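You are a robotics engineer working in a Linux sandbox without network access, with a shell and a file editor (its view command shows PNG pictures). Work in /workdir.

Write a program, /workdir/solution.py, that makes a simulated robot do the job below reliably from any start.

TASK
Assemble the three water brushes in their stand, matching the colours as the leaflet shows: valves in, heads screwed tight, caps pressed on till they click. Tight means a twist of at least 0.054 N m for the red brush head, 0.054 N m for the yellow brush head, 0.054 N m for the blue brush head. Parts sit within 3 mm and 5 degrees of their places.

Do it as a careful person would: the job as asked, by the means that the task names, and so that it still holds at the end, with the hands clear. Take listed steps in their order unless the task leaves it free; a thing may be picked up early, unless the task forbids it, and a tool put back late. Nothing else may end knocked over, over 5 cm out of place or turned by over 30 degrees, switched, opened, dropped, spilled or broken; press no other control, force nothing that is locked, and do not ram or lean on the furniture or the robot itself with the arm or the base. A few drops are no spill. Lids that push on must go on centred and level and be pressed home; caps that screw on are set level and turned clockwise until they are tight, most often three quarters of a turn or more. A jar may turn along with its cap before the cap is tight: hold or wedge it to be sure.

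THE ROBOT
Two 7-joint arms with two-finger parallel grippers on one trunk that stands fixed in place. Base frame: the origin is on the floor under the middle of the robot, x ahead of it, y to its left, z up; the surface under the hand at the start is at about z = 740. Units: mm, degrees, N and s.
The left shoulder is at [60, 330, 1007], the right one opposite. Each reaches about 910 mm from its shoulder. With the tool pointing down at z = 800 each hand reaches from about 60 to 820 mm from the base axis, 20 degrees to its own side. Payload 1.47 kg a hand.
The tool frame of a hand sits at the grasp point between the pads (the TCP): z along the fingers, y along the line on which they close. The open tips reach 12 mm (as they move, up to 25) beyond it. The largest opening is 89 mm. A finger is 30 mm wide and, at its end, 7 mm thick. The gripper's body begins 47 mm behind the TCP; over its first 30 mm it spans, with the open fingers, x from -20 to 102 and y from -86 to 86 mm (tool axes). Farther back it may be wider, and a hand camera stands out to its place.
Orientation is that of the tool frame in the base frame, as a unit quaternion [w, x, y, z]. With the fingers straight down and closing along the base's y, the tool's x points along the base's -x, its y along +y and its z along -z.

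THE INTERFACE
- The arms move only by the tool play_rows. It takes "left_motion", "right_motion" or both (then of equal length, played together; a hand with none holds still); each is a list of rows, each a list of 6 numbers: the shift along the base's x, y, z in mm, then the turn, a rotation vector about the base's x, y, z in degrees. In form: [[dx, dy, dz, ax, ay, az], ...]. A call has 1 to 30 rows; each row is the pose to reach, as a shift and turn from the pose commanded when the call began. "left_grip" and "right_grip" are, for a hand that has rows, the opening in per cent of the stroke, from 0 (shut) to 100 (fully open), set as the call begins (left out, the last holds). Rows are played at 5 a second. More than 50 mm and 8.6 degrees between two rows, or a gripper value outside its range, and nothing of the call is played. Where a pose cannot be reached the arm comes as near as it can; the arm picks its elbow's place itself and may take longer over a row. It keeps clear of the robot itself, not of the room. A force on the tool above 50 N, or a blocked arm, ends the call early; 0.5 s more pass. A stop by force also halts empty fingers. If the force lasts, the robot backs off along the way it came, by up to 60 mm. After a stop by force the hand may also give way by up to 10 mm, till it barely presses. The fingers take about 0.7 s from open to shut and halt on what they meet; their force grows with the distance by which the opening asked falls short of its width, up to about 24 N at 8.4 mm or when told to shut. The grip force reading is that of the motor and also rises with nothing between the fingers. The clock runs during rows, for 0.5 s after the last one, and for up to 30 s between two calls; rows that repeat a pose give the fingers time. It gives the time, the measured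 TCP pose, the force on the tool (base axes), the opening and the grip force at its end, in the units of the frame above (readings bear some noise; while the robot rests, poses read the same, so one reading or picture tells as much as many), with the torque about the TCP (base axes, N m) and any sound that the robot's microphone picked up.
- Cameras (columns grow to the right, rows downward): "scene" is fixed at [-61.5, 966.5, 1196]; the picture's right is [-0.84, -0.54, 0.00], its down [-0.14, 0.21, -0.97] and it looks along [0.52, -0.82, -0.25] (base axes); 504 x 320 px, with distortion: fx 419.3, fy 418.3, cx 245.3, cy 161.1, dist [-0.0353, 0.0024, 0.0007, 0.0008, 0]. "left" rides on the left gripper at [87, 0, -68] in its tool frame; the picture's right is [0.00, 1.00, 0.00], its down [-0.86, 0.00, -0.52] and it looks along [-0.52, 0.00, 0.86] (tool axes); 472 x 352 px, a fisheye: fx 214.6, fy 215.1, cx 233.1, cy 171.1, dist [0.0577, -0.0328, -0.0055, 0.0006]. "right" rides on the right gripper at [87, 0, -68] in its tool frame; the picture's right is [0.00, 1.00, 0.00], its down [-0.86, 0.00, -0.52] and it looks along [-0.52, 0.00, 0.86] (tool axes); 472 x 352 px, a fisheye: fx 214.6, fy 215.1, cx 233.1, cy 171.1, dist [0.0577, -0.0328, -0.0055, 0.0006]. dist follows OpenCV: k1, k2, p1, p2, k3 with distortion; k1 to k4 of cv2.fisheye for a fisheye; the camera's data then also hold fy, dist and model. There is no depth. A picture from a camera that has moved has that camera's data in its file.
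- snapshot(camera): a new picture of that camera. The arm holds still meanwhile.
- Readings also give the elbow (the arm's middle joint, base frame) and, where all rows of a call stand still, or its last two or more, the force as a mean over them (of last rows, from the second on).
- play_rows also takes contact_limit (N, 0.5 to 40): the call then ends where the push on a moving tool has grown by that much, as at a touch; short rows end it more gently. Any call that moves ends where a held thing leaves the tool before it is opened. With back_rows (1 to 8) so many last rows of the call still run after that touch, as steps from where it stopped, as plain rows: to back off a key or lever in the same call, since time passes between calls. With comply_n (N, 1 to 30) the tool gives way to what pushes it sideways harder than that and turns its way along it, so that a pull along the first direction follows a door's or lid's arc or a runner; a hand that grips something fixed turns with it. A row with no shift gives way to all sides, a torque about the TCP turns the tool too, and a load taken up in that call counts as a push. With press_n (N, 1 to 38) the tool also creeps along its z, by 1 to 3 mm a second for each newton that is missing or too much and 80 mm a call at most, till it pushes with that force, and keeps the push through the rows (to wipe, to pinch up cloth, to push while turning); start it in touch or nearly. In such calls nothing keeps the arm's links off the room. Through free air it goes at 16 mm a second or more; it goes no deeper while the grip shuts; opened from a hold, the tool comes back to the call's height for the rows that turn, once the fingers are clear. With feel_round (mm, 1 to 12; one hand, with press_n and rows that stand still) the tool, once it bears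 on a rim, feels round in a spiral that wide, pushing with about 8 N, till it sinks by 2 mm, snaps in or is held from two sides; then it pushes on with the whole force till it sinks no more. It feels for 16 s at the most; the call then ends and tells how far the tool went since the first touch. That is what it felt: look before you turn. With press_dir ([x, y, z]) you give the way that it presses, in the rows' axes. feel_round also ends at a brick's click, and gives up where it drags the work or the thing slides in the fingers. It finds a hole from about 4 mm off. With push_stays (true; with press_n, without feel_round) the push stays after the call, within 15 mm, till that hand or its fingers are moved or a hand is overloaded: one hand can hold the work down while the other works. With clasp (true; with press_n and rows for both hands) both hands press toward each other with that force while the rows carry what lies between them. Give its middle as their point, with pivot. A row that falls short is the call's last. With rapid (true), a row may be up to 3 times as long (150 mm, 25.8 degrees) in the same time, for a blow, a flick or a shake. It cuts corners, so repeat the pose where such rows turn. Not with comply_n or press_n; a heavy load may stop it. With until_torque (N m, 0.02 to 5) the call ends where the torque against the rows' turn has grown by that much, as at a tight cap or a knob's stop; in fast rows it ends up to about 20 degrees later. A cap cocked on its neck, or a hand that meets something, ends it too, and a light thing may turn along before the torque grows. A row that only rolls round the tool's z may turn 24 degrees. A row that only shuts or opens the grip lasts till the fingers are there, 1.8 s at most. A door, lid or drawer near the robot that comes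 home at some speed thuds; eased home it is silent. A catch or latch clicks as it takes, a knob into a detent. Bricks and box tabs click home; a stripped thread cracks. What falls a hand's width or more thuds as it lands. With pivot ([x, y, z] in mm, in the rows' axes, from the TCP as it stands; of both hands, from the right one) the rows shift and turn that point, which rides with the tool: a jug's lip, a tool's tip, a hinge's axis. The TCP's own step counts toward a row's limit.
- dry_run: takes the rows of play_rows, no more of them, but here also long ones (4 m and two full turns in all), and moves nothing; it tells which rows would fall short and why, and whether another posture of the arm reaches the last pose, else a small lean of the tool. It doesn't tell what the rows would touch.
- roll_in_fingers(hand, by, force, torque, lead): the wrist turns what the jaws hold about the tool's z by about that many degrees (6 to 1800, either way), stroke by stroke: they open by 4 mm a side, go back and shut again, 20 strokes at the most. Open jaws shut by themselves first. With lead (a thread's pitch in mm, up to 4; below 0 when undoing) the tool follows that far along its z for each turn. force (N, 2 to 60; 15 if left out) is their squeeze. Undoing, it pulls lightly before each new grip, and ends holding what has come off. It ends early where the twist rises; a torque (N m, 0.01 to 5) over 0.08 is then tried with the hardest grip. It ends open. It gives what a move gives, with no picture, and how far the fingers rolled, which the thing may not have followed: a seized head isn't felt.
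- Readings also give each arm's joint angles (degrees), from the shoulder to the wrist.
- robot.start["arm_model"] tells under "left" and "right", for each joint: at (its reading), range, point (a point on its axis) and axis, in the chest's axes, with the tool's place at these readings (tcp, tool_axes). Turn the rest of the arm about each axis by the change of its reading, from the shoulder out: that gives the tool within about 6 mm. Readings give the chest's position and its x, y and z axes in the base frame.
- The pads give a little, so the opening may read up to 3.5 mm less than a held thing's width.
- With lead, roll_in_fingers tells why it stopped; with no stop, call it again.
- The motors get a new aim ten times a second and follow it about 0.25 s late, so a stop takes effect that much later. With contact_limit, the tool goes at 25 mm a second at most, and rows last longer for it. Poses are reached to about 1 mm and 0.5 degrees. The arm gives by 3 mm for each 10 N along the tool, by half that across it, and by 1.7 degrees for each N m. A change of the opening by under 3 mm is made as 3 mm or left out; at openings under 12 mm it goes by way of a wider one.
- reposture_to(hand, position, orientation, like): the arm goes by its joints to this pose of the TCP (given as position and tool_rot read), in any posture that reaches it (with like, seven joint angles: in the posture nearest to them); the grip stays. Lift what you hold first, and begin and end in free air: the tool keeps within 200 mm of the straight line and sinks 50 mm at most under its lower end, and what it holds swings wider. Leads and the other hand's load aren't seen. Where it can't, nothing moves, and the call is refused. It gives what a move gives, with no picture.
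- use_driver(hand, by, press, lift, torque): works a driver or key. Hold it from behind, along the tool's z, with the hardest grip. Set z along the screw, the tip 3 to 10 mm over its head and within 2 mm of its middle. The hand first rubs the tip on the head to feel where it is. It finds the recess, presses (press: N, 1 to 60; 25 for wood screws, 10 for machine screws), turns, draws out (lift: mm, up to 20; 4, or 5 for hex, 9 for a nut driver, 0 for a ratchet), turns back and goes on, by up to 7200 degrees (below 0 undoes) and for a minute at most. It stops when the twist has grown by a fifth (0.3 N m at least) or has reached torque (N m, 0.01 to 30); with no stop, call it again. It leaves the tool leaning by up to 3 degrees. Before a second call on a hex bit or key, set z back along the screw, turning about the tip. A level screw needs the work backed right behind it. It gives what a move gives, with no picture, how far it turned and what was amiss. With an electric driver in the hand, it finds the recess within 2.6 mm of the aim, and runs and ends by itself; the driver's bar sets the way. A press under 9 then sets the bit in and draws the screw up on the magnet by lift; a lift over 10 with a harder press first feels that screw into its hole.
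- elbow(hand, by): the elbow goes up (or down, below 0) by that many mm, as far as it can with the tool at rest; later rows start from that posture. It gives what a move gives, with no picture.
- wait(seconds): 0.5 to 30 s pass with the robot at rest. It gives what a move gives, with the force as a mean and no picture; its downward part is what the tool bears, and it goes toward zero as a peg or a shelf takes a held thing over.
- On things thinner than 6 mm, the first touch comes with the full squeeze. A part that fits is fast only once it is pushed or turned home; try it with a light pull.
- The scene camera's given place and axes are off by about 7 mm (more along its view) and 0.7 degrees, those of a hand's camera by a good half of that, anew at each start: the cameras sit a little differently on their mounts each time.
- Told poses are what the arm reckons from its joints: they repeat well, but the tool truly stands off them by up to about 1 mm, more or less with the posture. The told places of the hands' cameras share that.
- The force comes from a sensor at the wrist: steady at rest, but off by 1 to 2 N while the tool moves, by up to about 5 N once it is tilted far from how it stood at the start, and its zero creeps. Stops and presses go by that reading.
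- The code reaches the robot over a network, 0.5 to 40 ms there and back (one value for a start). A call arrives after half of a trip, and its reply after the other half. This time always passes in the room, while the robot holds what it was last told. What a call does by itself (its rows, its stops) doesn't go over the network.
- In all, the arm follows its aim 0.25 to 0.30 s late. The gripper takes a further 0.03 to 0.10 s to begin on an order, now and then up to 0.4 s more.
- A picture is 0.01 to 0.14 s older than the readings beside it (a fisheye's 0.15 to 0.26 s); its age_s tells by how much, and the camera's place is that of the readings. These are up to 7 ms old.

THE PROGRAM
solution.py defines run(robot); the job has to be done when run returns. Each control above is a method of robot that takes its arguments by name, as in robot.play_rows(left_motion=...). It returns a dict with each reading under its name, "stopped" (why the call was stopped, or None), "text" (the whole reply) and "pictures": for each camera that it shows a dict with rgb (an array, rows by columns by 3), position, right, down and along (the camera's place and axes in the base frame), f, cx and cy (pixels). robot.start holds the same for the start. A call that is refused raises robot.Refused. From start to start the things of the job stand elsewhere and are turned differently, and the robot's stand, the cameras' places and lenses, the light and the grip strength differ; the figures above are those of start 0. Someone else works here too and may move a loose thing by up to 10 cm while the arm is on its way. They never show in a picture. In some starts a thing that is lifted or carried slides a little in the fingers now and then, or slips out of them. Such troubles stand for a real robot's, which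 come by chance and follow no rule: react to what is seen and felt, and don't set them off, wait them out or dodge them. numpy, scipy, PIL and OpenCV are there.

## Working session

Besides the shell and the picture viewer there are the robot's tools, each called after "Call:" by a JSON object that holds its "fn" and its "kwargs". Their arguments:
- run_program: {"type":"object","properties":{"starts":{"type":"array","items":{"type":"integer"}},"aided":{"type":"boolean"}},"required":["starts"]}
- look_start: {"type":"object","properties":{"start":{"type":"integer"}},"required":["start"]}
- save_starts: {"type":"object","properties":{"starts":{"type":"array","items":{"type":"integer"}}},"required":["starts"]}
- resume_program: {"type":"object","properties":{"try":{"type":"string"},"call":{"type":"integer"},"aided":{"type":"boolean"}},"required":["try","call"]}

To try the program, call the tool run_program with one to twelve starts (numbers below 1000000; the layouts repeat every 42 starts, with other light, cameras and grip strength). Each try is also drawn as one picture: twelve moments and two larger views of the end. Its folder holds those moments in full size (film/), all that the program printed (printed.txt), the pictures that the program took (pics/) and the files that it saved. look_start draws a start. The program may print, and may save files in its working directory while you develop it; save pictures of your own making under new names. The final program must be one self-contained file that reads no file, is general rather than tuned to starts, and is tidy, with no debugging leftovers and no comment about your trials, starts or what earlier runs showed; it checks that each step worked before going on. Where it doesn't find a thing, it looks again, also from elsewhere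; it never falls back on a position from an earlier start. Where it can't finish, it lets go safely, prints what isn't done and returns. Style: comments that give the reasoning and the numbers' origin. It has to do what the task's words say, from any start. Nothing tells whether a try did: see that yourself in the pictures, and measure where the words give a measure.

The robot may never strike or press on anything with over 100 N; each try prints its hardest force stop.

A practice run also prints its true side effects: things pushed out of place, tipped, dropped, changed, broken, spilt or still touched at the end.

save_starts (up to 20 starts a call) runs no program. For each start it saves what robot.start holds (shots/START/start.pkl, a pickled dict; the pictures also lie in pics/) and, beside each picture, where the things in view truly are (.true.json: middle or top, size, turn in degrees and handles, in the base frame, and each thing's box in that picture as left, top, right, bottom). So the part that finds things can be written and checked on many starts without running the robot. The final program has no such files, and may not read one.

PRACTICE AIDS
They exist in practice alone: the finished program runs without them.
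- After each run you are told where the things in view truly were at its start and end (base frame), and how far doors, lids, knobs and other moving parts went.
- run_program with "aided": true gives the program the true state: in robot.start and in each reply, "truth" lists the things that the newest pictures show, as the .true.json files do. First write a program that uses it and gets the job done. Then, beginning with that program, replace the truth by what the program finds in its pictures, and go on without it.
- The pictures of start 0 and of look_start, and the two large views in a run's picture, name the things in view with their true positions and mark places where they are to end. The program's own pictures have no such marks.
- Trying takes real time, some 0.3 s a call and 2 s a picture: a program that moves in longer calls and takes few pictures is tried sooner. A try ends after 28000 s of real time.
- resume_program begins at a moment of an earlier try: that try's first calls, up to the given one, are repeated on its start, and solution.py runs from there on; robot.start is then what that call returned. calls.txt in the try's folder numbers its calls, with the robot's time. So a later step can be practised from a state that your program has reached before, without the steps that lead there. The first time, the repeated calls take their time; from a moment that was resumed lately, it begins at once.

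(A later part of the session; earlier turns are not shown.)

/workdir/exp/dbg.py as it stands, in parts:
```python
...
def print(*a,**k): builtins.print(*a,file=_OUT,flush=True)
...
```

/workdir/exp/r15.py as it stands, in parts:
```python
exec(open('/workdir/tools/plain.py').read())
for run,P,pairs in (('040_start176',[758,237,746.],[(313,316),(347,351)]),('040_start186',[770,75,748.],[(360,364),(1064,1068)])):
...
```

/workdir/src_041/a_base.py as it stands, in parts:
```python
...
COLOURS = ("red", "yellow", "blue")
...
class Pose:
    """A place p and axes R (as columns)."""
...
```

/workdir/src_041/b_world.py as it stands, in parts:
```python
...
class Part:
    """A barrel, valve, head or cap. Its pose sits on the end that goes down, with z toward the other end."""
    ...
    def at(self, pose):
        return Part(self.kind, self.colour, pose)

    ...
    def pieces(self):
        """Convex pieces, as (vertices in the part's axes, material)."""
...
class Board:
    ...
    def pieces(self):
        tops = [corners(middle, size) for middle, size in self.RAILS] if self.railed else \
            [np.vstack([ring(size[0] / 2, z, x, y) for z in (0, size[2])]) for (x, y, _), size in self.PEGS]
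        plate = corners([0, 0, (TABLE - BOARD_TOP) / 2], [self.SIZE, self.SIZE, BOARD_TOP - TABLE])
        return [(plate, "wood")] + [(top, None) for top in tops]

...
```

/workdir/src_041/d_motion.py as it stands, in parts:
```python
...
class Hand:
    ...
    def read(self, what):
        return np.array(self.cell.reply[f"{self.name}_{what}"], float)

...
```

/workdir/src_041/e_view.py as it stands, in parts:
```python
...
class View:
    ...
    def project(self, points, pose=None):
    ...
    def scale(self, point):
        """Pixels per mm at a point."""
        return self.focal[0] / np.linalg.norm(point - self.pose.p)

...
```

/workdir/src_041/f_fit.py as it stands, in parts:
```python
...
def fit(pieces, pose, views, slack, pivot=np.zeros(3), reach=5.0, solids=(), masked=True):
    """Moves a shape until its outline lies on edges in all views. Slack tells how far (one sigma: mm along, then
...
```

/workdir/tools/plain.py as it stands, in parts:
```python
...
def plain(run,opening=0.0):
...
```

Call:
{"fn": "run_program", "kwargs": {"starts": [188,189,190,191,192,193,194,195,196,197,198,199]}}

```text
start 188: the program ran to its end; ended at 1111 s after 657 calls; force stops 0; side effects: none; picture: runs/042_start188/film.png
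truly, at the start (base frame, mm): water brush stand middle [586.0, 51.0, 758.0], turned -8.0 degrees; red water brush barrel middle [606.0, 168.0, 768.0], turned -90.0 degrees; flow valve middle [526.0, 159.0, 751.0], turned -60.0 degrees; yellow water brush barrel middle [606.0, 292.0, 768.0], turned -90.0 degrees; flow valve middle [698.0, 140.0, 760.0], turned -145.0 degrees; blue water brush barrel middle [606.0, 230.0, 768.0], turned -90.0 degrees; flow valve middle [665.0, 337.0, 751.0], turned 11.0 degrees; red brush head middle [717.0, -213.0, 758.0], turned 109.0 degrees; red brush cap middle [630.0, -155.0, 759.0], turned -180.0 degrees; yellow brush head middle [670.0, -194.0, 758.0], turned -99.0 degrees; yellow brush cap middle [811.0, -329.0, 750.0], turned -44.0 degrees; blue brush head middle [677.0, -376.0, 750.0], turned 70.0 degrees; blue brush cap middle [460.0, -265.0, 750.0], turned -163.0 degrees; water brush parts board middle [635.0, 230.0, 751.0], turned -90.0 degrees; red painting shirt middle [562.0, -537.0, 762.0], its own corners (two of the hem, then the upper outer ends) [[542.0, -579.0, 741.0], [577.0, -544.0, 762.0], [496.0, -621.0, 743.0], [637.0, -569.0, 741.0]], the middle of its top edge [484.0, -437.0, 744.0], 24% lying open
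truly, at the end (base frame, mm): water brush stand middle [586.0, 51.0, 758.0], turned -8.0 degrees; red water brush barrel middle [531.0, 63.0, 799.0], turned 171.0 degrees; yellow water brush barrel middle [587.0, 55.0, 799.0], turned 171.0 degrees; blue water brush barrel middle [642.0, 48.0, 799.0], turned 170.0 degrees; red brush head middle [531.0, 63.0, 867.0], turned -126.0 degrees; red brush cap middle [531.0, 63.0, 890.0], turned -150.0 degrees; yellow brush head middle [587.0, 55.0, 868.0], turned -119.0 degrees; yellow brush cap middle [587.0, 55.0, 890.0], turned 90.0 degrees; blue brush head middle [642.0, 48.0, 870.0], turned -26.0 degrees; blue brush cap middle [642.0, 48.0, 890.0], turned 177.0 degrees; red painting shirt middle [562.0, -537.0, 762.0], its own corners (two of the hem, then the upper outer ends) [[542.0, -579.0, 741.0], [577.0, -544.0, 762.0], [496.0, -621.0, 743.0], [637.0, -569.0, 741.0]], the middle of its top edge [484.0, -437.0, 744.0], 24% lying open
All three brushes are assembled.

start 189: the program ran to its end; ended at 1369 s after 808 calls; force stops 0; side effects: none; picture: runs/042_start189/film.png
truly, at the start (base frame, mm): water brush stand middle [545.0, 26.0, 758.0], turned -44.0 degrees; red water brush barrel middle [588.0, 238.0, 768.0], turned -108.0 degrees; flow valve middle [552.0, 385.0, 751.0], turned 152.0 degrees; yellow water brush barrel middle [626.0, 356.0, 768.0], turned -108.0 degrees; flow valve middle [782.0, 270.0, 746.0], turned 73.0 degrees; blue water brush barrel middle [607.0, 297.0, 768.0], turned -108.0 degrees; flow valve middle [726.0, 353.0, 760.0], turned -174.0 degrees; red brush head middle [517.0, -122.0, 750.0], turned -136.0 degrees; red brush cap middle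 [666.0, -361.0, 750.0], turned -62.0 degrees; yellow brush head middle [727.0, -176.0, 759.0], turned 38.0 degrees; yellow brush cap middle [603.0, -102.0, 759.0], turned 75.0 degrees; blue brush head middle [591.0, -158.0, 758.0], turned 29.0 degrees; blue brush cap middle [553.0, -251.0, 759.0], turned -45.0 degrees; water brush parts board middle [635.0, 289.0, 751.0], turned -108.0 degrees; water brush parts board middle [635.0, -180.0, 748.0], turned -90.0 degrees; red painting shirt middle [562.0, -487.0, 762.0], its own corners (two of the hem, then the upper outer ends) [[542.0, -529.0, 741.0], [577.0, -494.0, 762.0], [496.0, -571.0, 743.0], [637.0, -519.0, 741.0]], the middle of its top edge [484.0, -387.0, 744.0], 24% lying open
truly, at the end (base frame, mm): water brush stand middle [545.0, 26.0, 758.0], turned -44.0 degrees; red water brush barrel middle [507.0, 67.0, 799.0], turned 134.0 degrees; flow valve middle [507.0, 67.0, 851.0], turned 104.0 degrees; yellow water brush barrel middle [547.0, 29.0, 799.0], turned -45.0 degrees; flow valve middle [588.0, -10.0, 851.0], turned -112.0 degrees; blue water brush barrel middle [588.0, -10.0, 799.0], turned -45.0 degrees; red brush head middle [507.0, 67.0, 867.0], turned -17.0 degrees; red brush cap middle [507.0, 67.0, 890.0], turned 60.0 degrees; yellow brush head middle [547.0, 29.0, 868.0], turned -103.0 degrees; yellow brush cap middle [547.0, 29.0, 890.0], turned -140.0 degrees; blue brush head middle [588.0, -10.0, 870.0], turned -131.0 degrees; blue brush cap middle [588.0, -10.0, 890.0], turned -119.0 degrees; red painting shirt middle [562.0, -487.0, 762.0], its own corners (two of the hem, then the upper outer ends) [[542.0, -529.0, 741.0], [577.0, -494.0, 762.0], [496.0, -571.0, 743.0], [637.0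, -519.0, 741.0]], the middle of its top edge [484.0, -387.0, 744.0], 24% lying open; water brush parts board middle [635.0, 289.0, 751.0], turned -108.0 degrees
the left hand finds no clear way
the left hand finds no clear way
the left hand finds no clear way
the blue head isn't between the fingers
All three brushes are assembled.

start 190: the program ran to its end; ended at 1125 s after 670 calls; force stops 0; side effects: none; picture: runs/042_start190/film.png
truly, at the start (base frame, mm): water brush stand middle [520.0, -4.0, 758.0], turned 61.0 degrees; red water brush barrel middle [577.0, 206.0, 768.0], turned -95.0 degrees; flow valve middle [715.0, 214.0, 751.0], turned -127.0 degrees; yellow water brush barrel middle [588.0, 330.0, 768.0], turned -95.0 degrees; flow valve middle [656.0, 268.0, 760.0], turned 175.0 degrees; blue water brush barrel middle [583.0, 268.0, 768.0], turned -95.0 degrees; flow valve middle [713.0, 167.0, 751.0], turned 60.0 degrees; red brush head middle [656.0, -253.0, 758.0], turned -148.0 degrees; red brush cap middle [729.0, -154.0, 759.0], turned -56.0 degrees; yellow brush head middle [765.0, -304.0, 750.0], turned 16.0 degrees; yellow brush cap middle [534.0, -203.0, 758.0], turned -53.0 degrees; blue brush head middle [668.0, -138.0, 758.0], turned -116.0 degrees; blue brush cap middle [663.0, -209.0, 759.0], turned -95.0 degrees; water brush parts board middle [635.0, -230.0, 748.0], turned -90.0 degrees
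truly, at the end (base frame, mm): water brush stand middle [520.0, -4.0, 758.0], turned 61.0 degrees; red water brush barrel middle [489.0, -51.0, 799.0], turned -121.0 degrees; flow valve middle [544.0, 47.0, 851.0], turned -177.0 degrees; yellow water brush barrel middle [516.0, -2.0, 799.0], turned -122.0 degrees; flow valve middle [489.0, -51.0, 851.0], turned 145.0 degrees; blue water brush barrel middle [544.0, 47.0, 799.0], turned -121.0 degrees; flow valve middle [516.0, -2.0, 851.0], turned 56.0 degrees; red brush head middle [489.0, -51.0, 867.0], turned -133.0 degrees; red brush cap middle [489.0, -51.0, 890.0], turned -179.0 degrees; yellow brush head middle [516.0, -2.0, 868.0], turned 123.0 degrees; yellow brush cap middle [516.0, -2.0, 890.0], turned 180.0 degrees; blue brush head middle [544.0, 47.0, 870.0], turned 177.0 degrees; blue brush cap middle [544.0, 47.0, 890.0], turned 176.0 degrees; red painting shirt middle [562.0, -537.0, 762.0], its own corners (two of the hem, then the upper outer ends) [[542.0, -579.0, 741.0], [577.0, -544.0, 762.0], [496.0, -621.0, 743.0], [637.0, -569.0, 741.0]], the middle of its top edge [484.0, -437.0, 744.0], 24% lying open; water brush parts board middle [611.0, 266.0, 751.0], turned -95.0 degrees
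All three brushes are assembled.

start 191: the program ran to its end; ended at 1131 s after 663 calls; force stops 0; side effects: none; picture: runs/042_start191/film.png
truly, at the start (base frame, mm): water brush stand middle [554.0, -51.0, 758.0], turned 0.0 degrees; red water brush barrel middle [606.0, 168.0, 768.0], turned -90.0 degrees; flow valve middle [612.0, 261.0, 760.0], turned -56.0 degrees; yellow water brush barrel middle [606.0, 292.0, 768.0], turned -90.0 degrees; flow valve middle [740.0, 219.0, 751.0], turned -45.0 degrees; blue water brush barrel middle [606.0, 230.0, 768.0], turned -90.0 degrees; flow valve middle [715.0, 70.0, 746.0], turned 52.0 degrees; red brush head middle [694.0, -274.0, 759.0], turned 2.0 degrees; red brush cap middle [626.0, -316.0, 759.0], turned -53.0 degrees; yellow brush head middle [623.0, -159.0, 759.0], turned 180.0 degrees; yellow brush cap middle [724.0, -152.0, 759.0], turned -2.0 degrees; blue brush head middle [583.0, -191.0, 759.0], turned 138.0 degrees; blue brush cap middle [591.0, -267.0, 759.0], turned -129.0 degrees; water brush parts board middle [635.0, 230.0, 751.0], turned -90.0 degrees; water brush parts board middle [635.0, -230.0, 748.0], turned -90.0 degrees
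truly, at the end (base frame, mm): water brush stand middle [554.0, -51.0, 758.0], turned 0.0 degrees; red water brush barrel middle [498.0, -47.0, 799.0], turned 178.0 degrees; flow valve middle [497.0, -47.0, 851.0], turned -99.0 degrees; yellow water brush barrel middle [554.0, -47.0, 799.0], turned 179.0 degrees; flow valve middle [610.0, -48.0, 851.0], turned -73.0 degrees; blue water brush barrel middle [610.0, -48.0, 799.0], turned 177.0 degrees; flow valve middle [554.0, -47.0, 851.0], turned 160.0 degrees; red brush head middle [498.0, -47.0, 867.0], turned -107.0 degrees; red brush cap middle [498.0, -47.0, 890.0], turned -143.0 degrees; yellow brush head middle [554.0, -47.0, 868.0], turned -106.0 degrees; yellow brush cap middle [554.0, -47.0, 890.0], turned -88.0 degrees; blue brush head middle [610.0, -47.0, 870.0], turned -107.0 degrees; blue brush cap middle [610.0, -47.0, 890.0], turned -92.0 degrees; red painting shirt middle [562.0, -537.0, 762.0], its own corners (two of the hem, then the upper outer ends) [[542.0, -579.0, 741.0], [577.0, -544.0, 762.0], [496.0, -621.0, 743.0], [637.0, -569.0, 741.0]], the middle of its top edge [484.0, -437.0, 744.0], 24% lying open
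All three brushes are assembled.

start 192: the program ran to its end; ended at 1170 s after 702 calls; force stops 0; side effects: none; picture: runs/042_start192/film.png
truly, at the start (base frame, mm): water brush stand middle [545.0, -72.0, 758.0], turned 15.0 degrees; red water brush barrel middle [533.0, 100.0, 768.0], turned -118.0 degrees; flow valve middle [746.0, 232.0, 746.0], turned 154.0 degrees; yellow water brush barrel middle [591.0, 210.0, 768.0], turned -118.0 degrees; flow valve middle [600.0, 67.0, 760.0], turned 10.0 degrees; blue water brush barrel middle [562.0, 155.0, 768.0], turned -118.0 degrees; flow valve middle [687.0, 193.0, 760.0], turned -61.0 degrees; red brush head middle [749.0, -280.0, 751.0], turned 89.0 degrees; red brush cap middle [665.0, -297.0, 759.0], turned -3.0 degrees; yellow brush head middle [518.0, -274.0, 751.0], turned -97.0 degrees; yellow brush cap middle [767.0, -427.0, 750.0], turned -3.0 degrees; blue brush head middle [660.0, -472.0, 750.0], turned -91.0 degrees; blue brush cap middle [675.0, -168.0, 750.0], turned 45.0 degrees; water brush parts board middle [635.0, -330.0, 748.0], turned -90.0 degrees; water brush parts board middle [588.0, 141.0, 751.0], turned -118.0 degrees
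truly, at the end (base frame, mm): water brush stand middle [545.0, -72.0, 758.0], turned 15.0 degrees; red water brush barrel middle [490.0, -83.0, 799.0], turned -167.0 degrees; yellow water brush barrel middle [544.0, -69.0, 799.0], turned -167.0 degrees; flow valve middle [489.0, -83.0, 851.0], turned -2.0 degrees; blue water brush barrel middle [598.0, -54.0, 799.0], turned -168.0 degrees; red brush head middle [490.0, -83.0, 867.0], turned -170.0 degrees; red brush cap middle [490.0, -83.0, 890.0], turned 168.0 degrees; yellow brush head middle [544.0, -69.0, 868.0], turned -92.0 degrees; yellow brush cap middle [544.0, -69.0, 890.0], turned 77.0 degrees; blue brush head middle [598.0, -54.0, 870.0], turned 42.0 degrees; blue brush cap middle [598.0, -54.0, 890.0], turned 29.0 degrees; red painting shirt middle [562.0, -637.0, 762.0], its own corners (two of the hem, then the upper outer ends) [[542.0, -679.0, 741.0], [577.0, -644.0, 762.0], [496.0, -721.0, 743.0], [637.0, -669.0, 741.0]], the middle of its top edge [484.0, -537.0, 744.0], 24% lying open; water brush parts board middle [635.0, -330.0, 748.0], turned -90.0 degrees
the red head isn't where it seemed to be
All three brushes are assembled.

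start 193: the program ran to its end; ended at 1163 s after 698 calls; force stops 0; side effects: none; picture: runs/042_start193/film.png
truly, at the start (base frame, mm): water brush stand middle [536.0, -17.0, 758.0], turned 40.0 degrees; red water brush barrel middle [586.0, 165.0, 768.0], turned -78.0 degrees; flow valve middle [687.0, 190.0, 764.0], turned -3.0 degrees; yellow water brush barrel middle [560.0, 287.0, 768.0], turned -78.0 degrees; flow valve middle [706.0, 252.0, 751.0], turned 130.0 degrees; blue water brush barrel middle [573.0, 226.0, 768.0], turned -78.0 degrees; flow valve middle [694.0, 297.0, 751.0], turned -38.0 degrees; red brush head middle [688.0, -389.0, 750.0], turned 104.0 degrees; red brush cap middle [560.0, -328.0, 759.0], turned 121.0 degrees; yellow brush head middle [554.0, -290.0, 758.0], turned -41.0 degrees; yellow brush cap middle [627.0, -183.0, 759.0], turned 90.0 degrees; blue brush head middle [562.0, -206.0, 758.0], turned -11.0 degrees; blue brush cap middle [626.0, -320.0, 758.0], turned 38.0 degrees; water brush parts board middle [635.0, -230.0, 748.0], turned -90.0 degrees; red painting shirt middle [562.0, -537.0, 762.0], its own corners (two of the hem, then the upper outer ends) [[542.0, -579.0, 741.0], [577.0, -544.0, 762.0], [496.0, -621.0, 743.0], [637.0, -569.0, 741.0]], the middle of its top edge [484.0, -437.0, 744.0], 24% lying open
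truly, at the end (base frame, mm): water brush stand middle [536.0, -17.0, 758.0], turned 40.0 degrees; red water brush barrel middle [490.0, -50.0, 799.0], turned -142.0 degrees; flow valve middle [490.0, -50.0, 851.0], turned -40.0 degrees; yellow water brush barrel middle [533.0, -14.0, 799.0], turned -142.0 degrees; flow valve middle [576.0, 22.0, 851.0], turned 103.0 degrees; blue water brush barrel middle [576.0, 22.0, 799.0], turned -143.0 degrees; flow valve middle [533.0, -14.0, 851.0], turned -89.0 degrees; red brush head middle [490.0, -50.0, 867.0], turned -46.0 degrees; red brush cap middle [490.0, -50.0, 890.0], turned -136.0 degrees; yellow brush head middle [533.0, -14.0, 868.0], turned 100.0 degrees; yellow brush cap middle [533.0, -14.0, 890.0], turned 169.0 degrees; blue brush head middle [576.0, 22.0, 870.0], turned 143.0 degrees; blue brush cap middle [575.0, 22.0, 891.0], turned -106.0 degrees; red painting shirt middle [562.0, -537.0, 762.0], its own corners (two of the hem, then the upper outer ends) [[542.0, -579.0, 741.0], [577.0, -544.0, 762.0], [496.0, -621.0, 743.0], [637.0, -569.0, 741.0]], the middle of its top edge [484.0, -437.0, 744.0], 24% lying open; water brush parts board middle [601.0, 232.0, 751.0], turned -78.0 degrees
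All three brushes are assembled.

start 194: the program ran to its end; ended at 1110 s after 662 calls; force stops 0; side effects: none; picture: runs/042_start194/film.png
truly, at the start (base frame, mm): water brush stand middle [555.0, 3.0, 758.0], turned -133.0 degrees; red water brush barrel middle [578.0, 226.0, 768.0], turned -110.0 degrees; flow valve middle [686.0, 293.0, 760.0], turned -21.0 degrees; yellow water brush barrel middle [619.0, 342.0, 768.0], turned -110.0 degrees; flow valve middle [528.0, 308.0, 751.0], turned -136.0 degrees; blue water brush barrel middle [599.0, 284.0, 768.0], turned -110.0 degrees; flow valve middle [645.0, 178.0, 760.0], turned 148.0 degrees; red brush head middle [627.0, -281.0, 758.0], turned 65.0 degrees; red brush cap middle [562.0, -128.0, 758.0], turned -1.0 degrees; yellow brush head middle [638.0, -383.0, 750.0], turned 97.0 degrees; yellow brush cap middle [727.0, -153.0, 759.0], turned 7.0 degrees; blue brush head middle [759.0, -225.0, 749.0], turned -11.0 degrees; blue brush cap middle [541.0, -309.0, 759.0], turned -59.0 degrees; water brush parts board middle [635.0, -230.0, 748.0], turned -90.0 degrees
truly, at the end (base frame, mm): water brush stand middle [555.0, 3.0, 758.0], turned -133.0 degrees; red water brush barrel middle [596.0, 42.0, 799.0], turned -136.0 degrees; flow valve middle [520.0, -40.0, 851.0], turned -53.0 degrees; yellow water brush barrel middle [558.0, 1.0, 799.0], turned -135.0 degrees; flow valve middle [558.0, 0.0, 851.0], turned 122.0 degrees; blue water brush barrel middle [520.0, -40.0, 799.0], turned -136.0 degrees; flow valve middle [596.0, 42.0, 851.0], turned 125.0 degrees; red brush head middle [596.0, 42.0, 867.0], turned 134.0 degrees; red brush cap middle [596.0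, 42.0, 890.0], turned 134.0 degrees; yellow brush head middle [558.0, 1.0, 868.0], turned 23.0 degrees; yellow brush cap middle [558.0, 1.0, 890.0], turned -16.0 degrees; blue brush head middle [520.0, -40.0, 870.0], turned 116.0 degrees; blue brush cap middle [520.0, -40.0, 890.0], turned -150.0 degrees; red painting shirt middle [562.0, -537.0, 762.0], its own corners (two of the hem, then the upper outer ends) [[542.0, -579.0, 741.0], [577.0, -544.0, 762.0], [496.0, -621.0, 743.0], [637.0, -569.0, 741.0]], the middle of its top edge [484.0, -437.0, 744.0], 24% lying open; water brush parts board middle [626.0, 274.0, 751.0], turned -110.0 degrees
All three brushes are assembled.

start 195: the program ran to its end; ended at 1140 s after 663 calls; force stops 0; side effects: none; picture: runs/042_start195/film.png
truly, at the start (base frame, mm): water brush stand middle [602.0, 63.0, 758.0], turned -21.0 degrees; red water brush barrel middle [641.0, 211.0, 768.0], turned -92.0 degrees; flow valve middle [711.0, 190.0, 760.0], turned 10.0 degrees; yellow water brush barrel middle [646.0, 335.0, 768.0], turned -92.0 degrees; flow valve middle [773.0, 295.0, 760.0], turned -173.0 degrees; blue water brush barrel middle [644.0, 273.0, 768.0], turned -92.0 degrees; flow valve middle [672.0, 178.0, 760.0], turned 100.0 degrees; red brush head middle [616.0, -222.0, 759.0], turned -63.0 degrees; red brush cap middle [670.0, -215.0, 759.0], turned -97.0 degrees; yellow brush head middle [773.0, -256.0, 758.0], turned 122.0 degrees; yellow brush cap middle [740.0, -267.0, 759.0], turned 101.0 degrees; blue brush head middle [779.0, -159.0, 759.0], turned 123.0 degrees; blue brush cap middle [693.0, -261.0, 759.0], turned 138.0 degrees; red painting shirt middle [612.0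, -487.0, 762.0], its own corners (two of the hem, then the upper outer ends) [[592.0, -529.0, 741.0], [626.0, -494.0, 762.0], [545.0, -571.0, 743.0], [686.0, -519.0, 741.0]], the middle of its top edge [534.0, -387.0, 744.0], 24% lying open
truly, at the end (base frame, mm): water brush stand middle [602.0, 63.0, 758.0], turned -21.0 degrees; red water brush barrel middle [551.0, 87.0, 799.0], turned 157.0 degrees; yellow water brush barrel middle [603.0, 67.0, 799.0], turned 158.0 degrees; blue water brush barrel middle [656.0, 46.0, 799.0], turned 157.0 degrees; red brush head middle [551.0, 87.0, 867.0], turned 170.0 degrees; red brush cap middle [551.0, 87.0, 890.0], turned -134.0 degrees; yellow brush head middle [603.0, 67.0, 868.0], turned -115.0 degrees; yellow brush cap middle [603.0, 67.0, 890.0], turned -116.0 degrees; blue brush head middle [656.0, 46.0, 870.0], turned -115.0 degrees; blue brush cap middle [656.0, 46.0, 890.0], turned -119.0 degrees; red painting shirt middle [612.0, -487.0, 762.0], its own corners (two of the hem, then the upper outer ends) [[592.0, -529.0, 741.0], [626.0, -494.0, 762.0], [545.0, -571.0, 743.0], [686.0, -519.0, 741.0]], the middle of its top edge [534.0, -387.0, 744.0], 24% lying open
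All three brushes are assembled.

start 196: the program ran to its end; ended at 1300 s after 753 calls; force stops 0; side effects: none; picture: runs/042_start196/film.png
truly, at the start (base frame, mm): water brush stand middle [524.0, -2.0, 758.0], turned 111.0 degrees; red water brush barrel middle [613.0, 178.0, 768.0], turned -91.0 degrees; flow valve middle [538.0, 225.0, 751.0], turned -174.0 degrees; yellow water brush barrel middle [616.0, 302.0, 768.0], turned -91.0 degrees; flow valve middle [547.0, 149.0, 760.0], turned 171.0 degrees; blue water brush barrel middle [614.0, 240.0, 768.0], turned -91.0 degrees; flow valve middle [604.0, 209.0, 760.0], turned 156.0 degrees; red brush head middle [638.0, -202.0, 758.0], turned -14.0 degrees; red brush cap middle [529.0, -158.0, 759.0], turned -46.0 degrees; yellow brush head middle [562.0, -208.0, 759.0], turned 12.0 degrees; yellow brush cap middle [800.0, -234.0, 750.0], turned 25.0 degrees; blue brush head middle [724.0, -171.0, 758.0], turned -126.0 degrees; blue brush cap middle [546.0, -254.0, 759.0], turned 146.0 degrees; water brush parts board middle [627.0, -222.0, 748.0], turned -87.0 degrees; water brush parts board middle [643.0, 239.0, 751.0], turned -91.0 degrees
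truly, at the end (base frame, mm): water brush stand middle [524.0, -2.0, 758.0], turned 111.0 degrees; red water brush barrel middle [540.0, -56.0, 799.0], turned -70.0 degrees; yellow water brush barrel middle [520.0, -4.0, 799.0], turned -70.0 degrees; blue water brush barrel middle [500.0, 48.0, 799.0], turned -70.0 degrees; red brush head middle [540.0, -56.0, 867.0], turned -146.0 degrees; red brush cap middle [540.0, -56.0, 890.0], turned -67.0 degrees; yellow brush head middle [520.0, -4.0, 868.0], turned -153.0 degrees; yellow brush cap middle [520.0, -4.0, 890.0], turned -93.0 degrees; blue brush head middle [500.0, 48.0, 870.0], turned -166.0 degrees; blue brush cap middle [500.0, 48.0, 890.0], turned -44.0 degrees; red painting shirt middle [562.0, -537.0, 762.0], its own corners (two of the hem, then the upper outer ends) [[542.0, -579.0, 741.0], [577.0, -544.0, 762.0], [496.0, -621.0, 743.0], [637.0, -569.0, 741.0]], the middle of its top edge [484.0, -437.0, 744.0], 24% lying open
the fingers met something on their way down to the blue cap
the fingers met something on their way down to the yellow cap
the blue cap isn't where it seemed to be
All three brushes are assembled.

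start 197: the program ran to its end; ended at 1245 s after 741 calls; force stops 0; side effects: none; picture: runs/042_start197/film.png
truly, at the start (base frame, mm): water brush stand middle [574.0, 93.0, 758.0], turned 179.0 degrees; red water brush barrel middle [663.0, 222.0, 768.0], turned -84.0 degrees; flow valve middle [782.0, 379.0, 749.0], turned -19.0 degrees; yellow water brush barrel middle [650.0, 345.0, 768.0], turned -84.0 degrees; flow valve middle [652.0, 252.0, 760.0], turned -67.0 degrees; blue water brush barrel middle [656.0, 284.0, 768.0], turned -84.0 degrees; flow valve middle [656.0, 318.0, 755.0], turned -83.0 degrees; red brush head middle [689.0, -139.0, 758.0], turned 48.0 degrees; red brush cap middle [644.0, -289.0, 756.0], turned -136.0 degrees; yellow brush head middle [596.0, -235.0, 759.0], turned 20.0 degrees; yellow brush cap middle [691.0, -190.0, 759.0], turned 155.0 degrees; blue brush head middle [545.0, -128.0, 750.0], turned -148.0 degrees; blue brush cap middle [740.0, -209.0, 759.0], turned 48.0 degrees; water brush parts board middle [685.0, -180.0, 748.0], turned -90.0 degrees; water brush parts board middle [685.0, 287.0, 751.0], turned -84.0 degrees
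truly, at the end (base frame, mm): water brush stand middle [574.0, 93.0, 758.0], turned 179.0 degrees; red water brush barrel middle [630.0, 88.0, 799.0], turned 177.0 degrees; yellow water brush barrel middle [574.0, 89.0, 799.0], turned 178.0 degrees; blue water brush barrel middle [518.0, 89.0, 799.0], turned 177.0 degrees; red brush head middle [630.0, 88.0, 867.0], turned -80.0 degrees; red brush cap middle [630.0, 88.0, 890.0], turned -135.0 degrees; yellow brush head middle [574.0, 89.0, 868.0], turned -107.0 degrees; yellow brush cap middle [574.0, 89.0, 890.0], turned -110.0 degrees; blue brush head middle [518.0, 89.0, 870.0], turned 14.0 degrees; blue brush cap middle [518.0, 89.0, 890.0], turned -145.0 degrees; red painting shirt middle [612.0, -487.0, 762.0], its own corners (two of the hem, then the upper outer ends) [[592.0, -529.0, 741.0], [627.0, -494.0, 762.0], [546.0, -571.0, 743.0], [687.0, -519.0, 741.0]], the middle of its top edge [534.0, -387.0, 744.0], 24% lying open; water brush parts board middle [685.0, 287.0, 751.0], turned -84.0 degrees
All three brushes are assembled.

start 198: the program ran to its end; ended at 1215 s after 749 calls; force stops 0; side effects: none; picture: runs/042_start198/film.png
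truly, at the start (base frame, mm): water brush stand middle [530.0, -120.0, 758.0], turned -9.0 degrees; red water brush barrel middle [606.0, 68.0, 768.0], turned -90.0 degrees; flow valve middle [698.0, 291.0, 746.0], turned -16.0 degrees; yellow water brush barrel middle [606.0, 192.0, 768.0], turned -90.0 degrees; flow valve middle [577.0, 32.0, 760.0], turned -54.0 degrees; blue water brush barrel middle [606.0, 130.0, 768.0], turned -90.0 degrees; red brush head middle [708.0, -384.0, 758.0], turned 176.0 degrees; red brush cap middle [707.0, -261.0, 759.0], turned -10.0 degrees; yellow brush head middle [627.0, -272.0, 758.0], turned -29.0 degrees; yellow brush cap middle [539.0, -444.0, 758.0], turned 33.0 degrees; blue brush head middle [604.0, -312.0, 758.0], turned -85.0 degrees; blue brush cap middle [553.0, -271.0, 759.0], turned 180.0 degrees; water brush parts board middle [626.0, -343.0, 748.0], turned -87.0 degrees; water brush parts board middle [635.0, 130.0, 751.0], turned -90.0 degrees
truly, at the end (base frame, mm): water brush stand middle [530.0, -120.0, 758.0], turned -9.0 degrees; red water brush barrel middle [476.0, -108.0, 799.0], turned 169.0 degrees; flow valve middle [587.0, -125.0, 851.0], turned -58.0 degrees; yellow water brush barrel middle [531.0, -116.0, 799.0], turned 169.0 degrees; flow valve middle [476.0, -108.0, 851.0], turned -170.0 degrees; blue water brush barrel middle [586.0, -125.0, 799.0], turned 169.0 degrees; flow valve middle [531.0, -116.0, 851.0], turned -6.0 degrees; red brush head middle [476.0, -108.0, 867.0], turned -115.0 degrees; red brush cap middle [476.0, -108.0, 890.0], turned 156.0 degrees; yellow brush head middle [531.0, -116.0, 868.0], turned -114.0 degrees; yellow brush cap middle [531.0, -116.0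, 890.0], turned 22.0 degrees; blue brush head middle [586.0, -124.0, 870.0], turned -124.0 degrees; blue brush cap middle [586.0, -124.0, 890.0], turned -99.0 degrees; red painting shirt middle [562.0, -637.0, 762.0], its own corners (two of the hem, then the upper outer ends) [[542.0, -679.0, 741.0], [577.0, -644.0, 762.0], [496.0, -721.0, 743.0], [637.0, -669.0, 741.0]], the middle of its top edge [484.0, -537.0, 744.0], 24% lying open; water brush parts board middle [626.0, -343.0, 748.0], turned -87.0 degrees
All three brushes are assembled.

start 199: the program ran to its end; ended at 1117 s after 661 calls; force stops 0; side effects: none; picture: runs/042_start199/film.png
truly, at the start (base frame, mm): water brush stand middle [597.0, -15.0, 758.0], turned -18.0 degrees; red water brush barrel middle [606.0, 168.0, 768.0], turned -90.0 degrees; flow valve middle [691.0, 209.0, 760.0], turned -47.0 degrees; yellow water brush barrel middle [606.0, 292.0, 768.0], turned -90.0 degrees; flow valve middle [701.0, 137.0, 760.0], turned 5.0 degrees; blue water brush barrel middle [606.0, 230.0, 768.0], turned -90.0 degrees; flow valve middle [575.0, 393.0, 746.0], turned -143.0 degrees; red brush head middle [537.0, -213.0, 758.0], turned -79.0 degrees; red brush cap middle [725.0, -196.0, 759.0], turned -2.0 degrees; yellow brush head middle [745.0, -348.0, 749.0], turned -52.0 degrees; yellow brush cap middle [543.0, -75.0, 750.0], turned -98.0 degrees; blue brush head middle [730.0, -271.0, 759.0], turned 159.0 degrees; blue brush cap middle [619.0, -164.0, 759.0], turned -7.0 degrees; water brush parts board middle [635.0, -230.0, 748.0], turned -90.0 degrees; water brush parts board middle [635.0, 230.0, 751.0], turned -90.0 degrees
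truly, at the end (base frame, mm): water brush stand middle [597.0, -15.0, 758.0], turned -18.0 degrees; red water brush barrel middle [545.0, 6.0, 799.0], turned 160.0 degrees; flow valve middle [598.0, -11.0, 851.0], turned -83.0 degrees; yellow water brush barrel middle [598.0, -11.0, 799.0], turned 160.0 degrees; flow valve middle [545.0, 7.0, 851.0], turned -117.0 degrees; blue water brush barrel middle [651.0, -28.0, 799.0], turned 161.0 degrees; flow valve middle [651.0, -28.0, 851.0], turned -167.0 degrees; red brush head middle [545.0, 6.0, 867.0], turned -156.0 degrees; red brush cap middle [545.0, 6.0, 890.0], turned -164.0 degrees; yellow brush head middle [598.0, -11.0, 868.0], turned -31.0 degrees; yellow brush cap middle [598.0, -11.0, 890.0], turned 158.0 degrees; blue brush head middle [651.0, -28.0, 870.0], turned -163.0 degrees; blue brush cap middle [651.0, -28.0, 890.0], turned -148.0 degrees; red painting shirt middle [562.0, -537.0, 762.0], its own corners (two of the hem, then the upper outer ends) [[542.0, -579.0, 741.0], [577.0, -544.0, 762.0], [496.0, -621.0, 743.0], [637.0, -569.0, 741.0]], the middle of its top edge [484.0, -437.0, 744.0], 24% lying open
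All three brushes are assembled.
```

```bash
cd /workdir; ls runs/042_start189 runs/042_start189/film; head -5 runs/042_start189/calls.txt | cut -c1-300; grep -c . runs/042_start189/calls.txt; grep -n -i "snap\b\|click\|thud\|crack\|left the tool" runs/042_start189/calls.txt | cut -c1-260 | head -20; cat tools/plain.py; ls runs/042_start189/pics | head -8
```

```text
runs/042_start189:
calls.txt
film
film.png
pics
printed.txt
solution.py

runs/042_start189/film:
00_0s.png
01_39s.png
02_75s.png
03_159s.png
04_222s.png
05_317s.png
06_470s.png
07_648s.png
08_844s.png
09_1042s.png
10_1218s.png
11_1369s.png
1 1.9 s reposture_to
2 3.8 s reposture_to
3 5.1 s play_rows
4 6.9 s reposture_to
5 8.6 s reposture_to
808
# rebuilds Views from the pictures of a plain run
exec(open('/workdir/tools/dev.py').read())
import json,os
def plain(run,opening=0.0):
    c=Cell(types.SimpleNamespace(start=MODEL)); V=[]
    for f in sorted(glob.glob(f'/workdir/runs/{run}/pics/*.json'),key=lambda f:int(os.path.basename(f).split('_')[0])):
        n,cam=os.path.basename(f)[:-5].split('_')
        if int(n)==0 or cam=='scene': continue
        pic=json.load(open(f)); pic['rgb']=cv2.imread(f[:-4]+'png')[...,::-1].copy()
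        R=Rotation.from_matrix(np.column_stack([pic['right'],pic['down'],pic['along']])).as_matrix()
        t=Pose(pic['position'],R)@CAMERA.inverse(); x,y,z,w=Rotation.from_matrix(t.R).as_quat()
        r=dict(c.reply); r[cam+'_position']=t.p; r[cam+'_tool_rot']=[w,x,y,z]; r[cam+'_width']=opening; c.reply=r
        v=View(pic,c.hands[cam]); v.n=int(n); v.cam=cam; V.append(v)
    w=c.world; sv=[]; ahead=[]; k=0
    for h in c.hands.values():
        k=next(i for i,v in enumerate(V) if v.hand is h); own=V[k+2:k+5]; ahead+=V[k:k+2]
        close=[v for v in V[k+5:k+9] if v.hand is h]
        h.white=table_colour(own); w.leaflet=w.leaflet or find_leaflet(own+ahead); assert find_stand(w,own)
        print(h.name,calibrate(h,own,close),h.mount.p); sv+=own
    w.leaflet=find_leaflet(sv+ahead); w.boards=find_boards(sv)
    return c,V,sv
000_left.json
000_left.png
000_right.json
000_right.png
000_scene.json
000_scene.png
010_left.json
010_left.png
```

View /workdir/runs/042_start189/film.png

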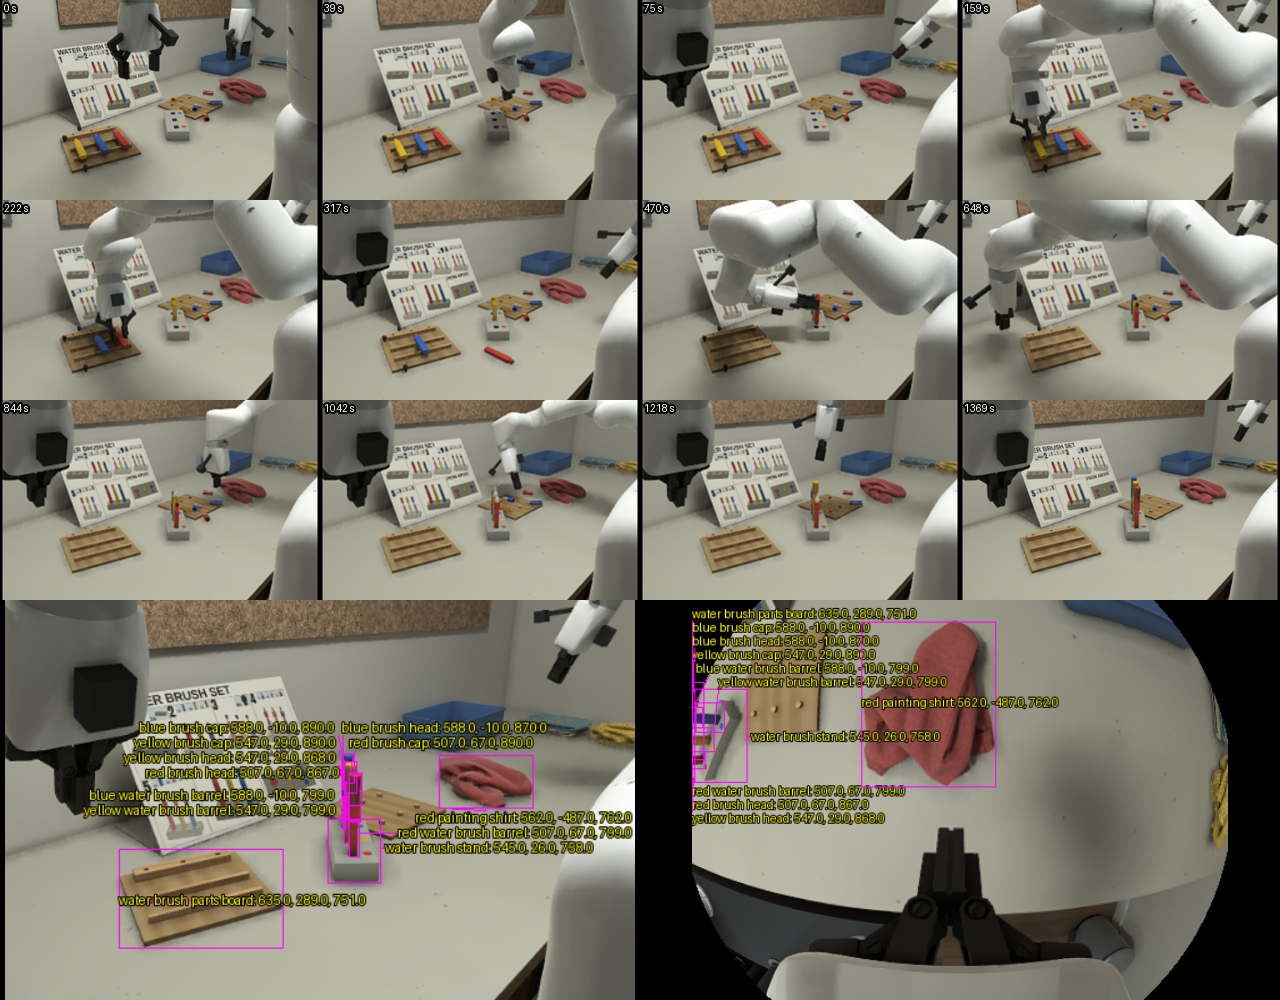

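View /workdir/runs/042_start196/film.png

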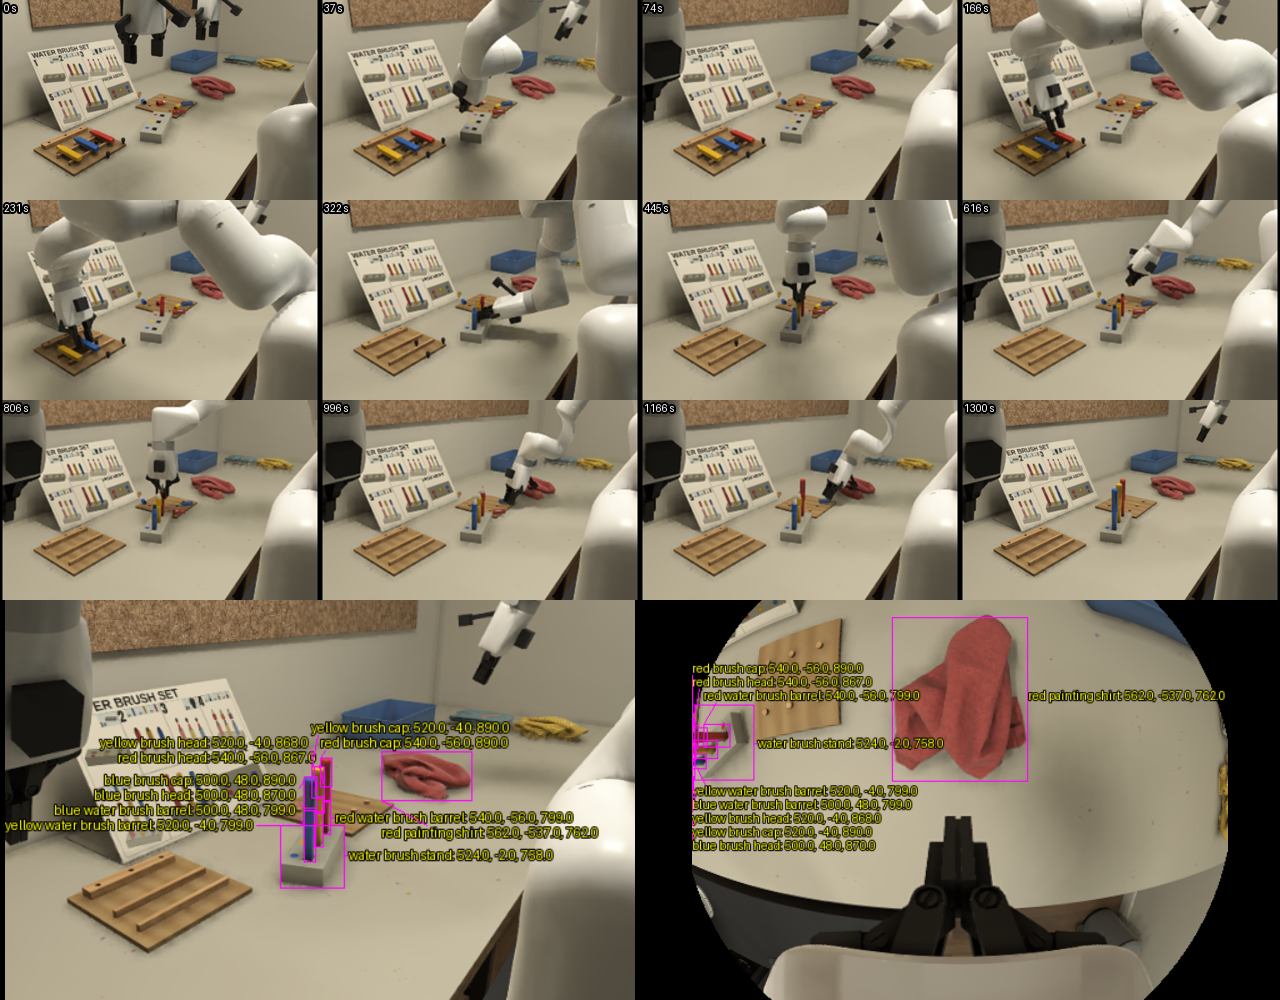

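```bash
cd /workdir; export OMP_NUM_THREADS=1; cat > exp/r16.py <<'EOF'
exec(open('/workdir/tools/plain.py').read())
B={188:[(531,63),(587,55),(642,48)],189:[(507,67),(547,29),(588,-10)],192:[(490,-83),(544,-69),(598,-54)],195:[(551,87),(603,67),(656,46)],196:[(540,-56),(520,-4),(500,48)],197:[(630,88),(574,89),(518,89)]}
rows=[]
for s,bs in B.items():
    c,V,sv=plain(f'042_start{s}'); row=[]
    for col,b in zip(COLOURS,bs):
        P=np.array([*b,851.]); opts=[]
        for v in V[18:]:
            if np.linalg.norm(v.pose.p-P)<230 and v.at('free',P[None])[0]>0.99 and v.pose.p[2]>860:
                part=Part('valve',None,Pose([*b,840.],np.eye(3)))
                pose,sup=fit(part.pieces()[1:],part.pose,[v],[0.7,0.7,0.5,0,0,0],reach=2.5)
                opts.append((sup,v,pose))
        good=[o for o in opts if o[0]>0.8] or [max(opts,key=lambda o:o[0])]
        sup,v,pose=good[-1]; u=v.project(P); k=v.scale(P); r=int(32*k)
        im=cv2.getRectSubPix(v.rgb,(2*r,2*r),(float(u[0]),float(u[1]))); im=cv2.resize(im,(200,200),interpolation=cv2.INTER_CUBIC)
        cv2.putText(im,f'{s} {col} #{v.n} {sup:.2f}',(2,14),0,0.45,(255,0,255),1); row.append(im); print(s,col,v.n,round(sup,2),pose.p.round(1))
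    rows.append(np.hstack(row))
cv2.imwrite('v/valves42.png',np.vstack([np.hstack(rows[i:i+2]) for i in (0,2,4)])[...,::-1])
EOF
python exp/r16.py | grep -v "^left\|^right"
```

```text
188 red 366 0.86 [530.6  64.5 840.4]
188 yellow 296 0.94 [586.5  54.8 840.1]
188 blue 336 0.86 [641.9  47.9 840. ]
189 red 614 0.95 [506.1  67.6 840.1]
189 yellow 492 0.99 [546.1  29.1 840.1]
189 blue 687 0.92 [587.3  -9.9 840. ]
192 red 581 0.93 [489.1 -83.4 839.7]
192 yellow 461 0.99 [543.3 -69.  840. ]
192 blue 387 0.94 [597.3 -54.  839.9]
195 red 524 0.98 [551.2  86.6 840.2]
195 yellow 372 1.0 [603.3  66.9 840.1]
195 blue 446 0.91 [655.3  46.5 840.3]
196 red 486 0.96 [541.  -55.8 840.2]
196 yellow 415 1.0 [520.8  -4.1 840. ]
196 blue 559 0.93 [500.9  47.7 840.5]
197 red 608 0.94 [629.3  88.2 840. ]
197 yellow 540 0.87 [573.3  89.5 840.1]
197 blue 466 0.96 [517.7  89.2 839.9]
```

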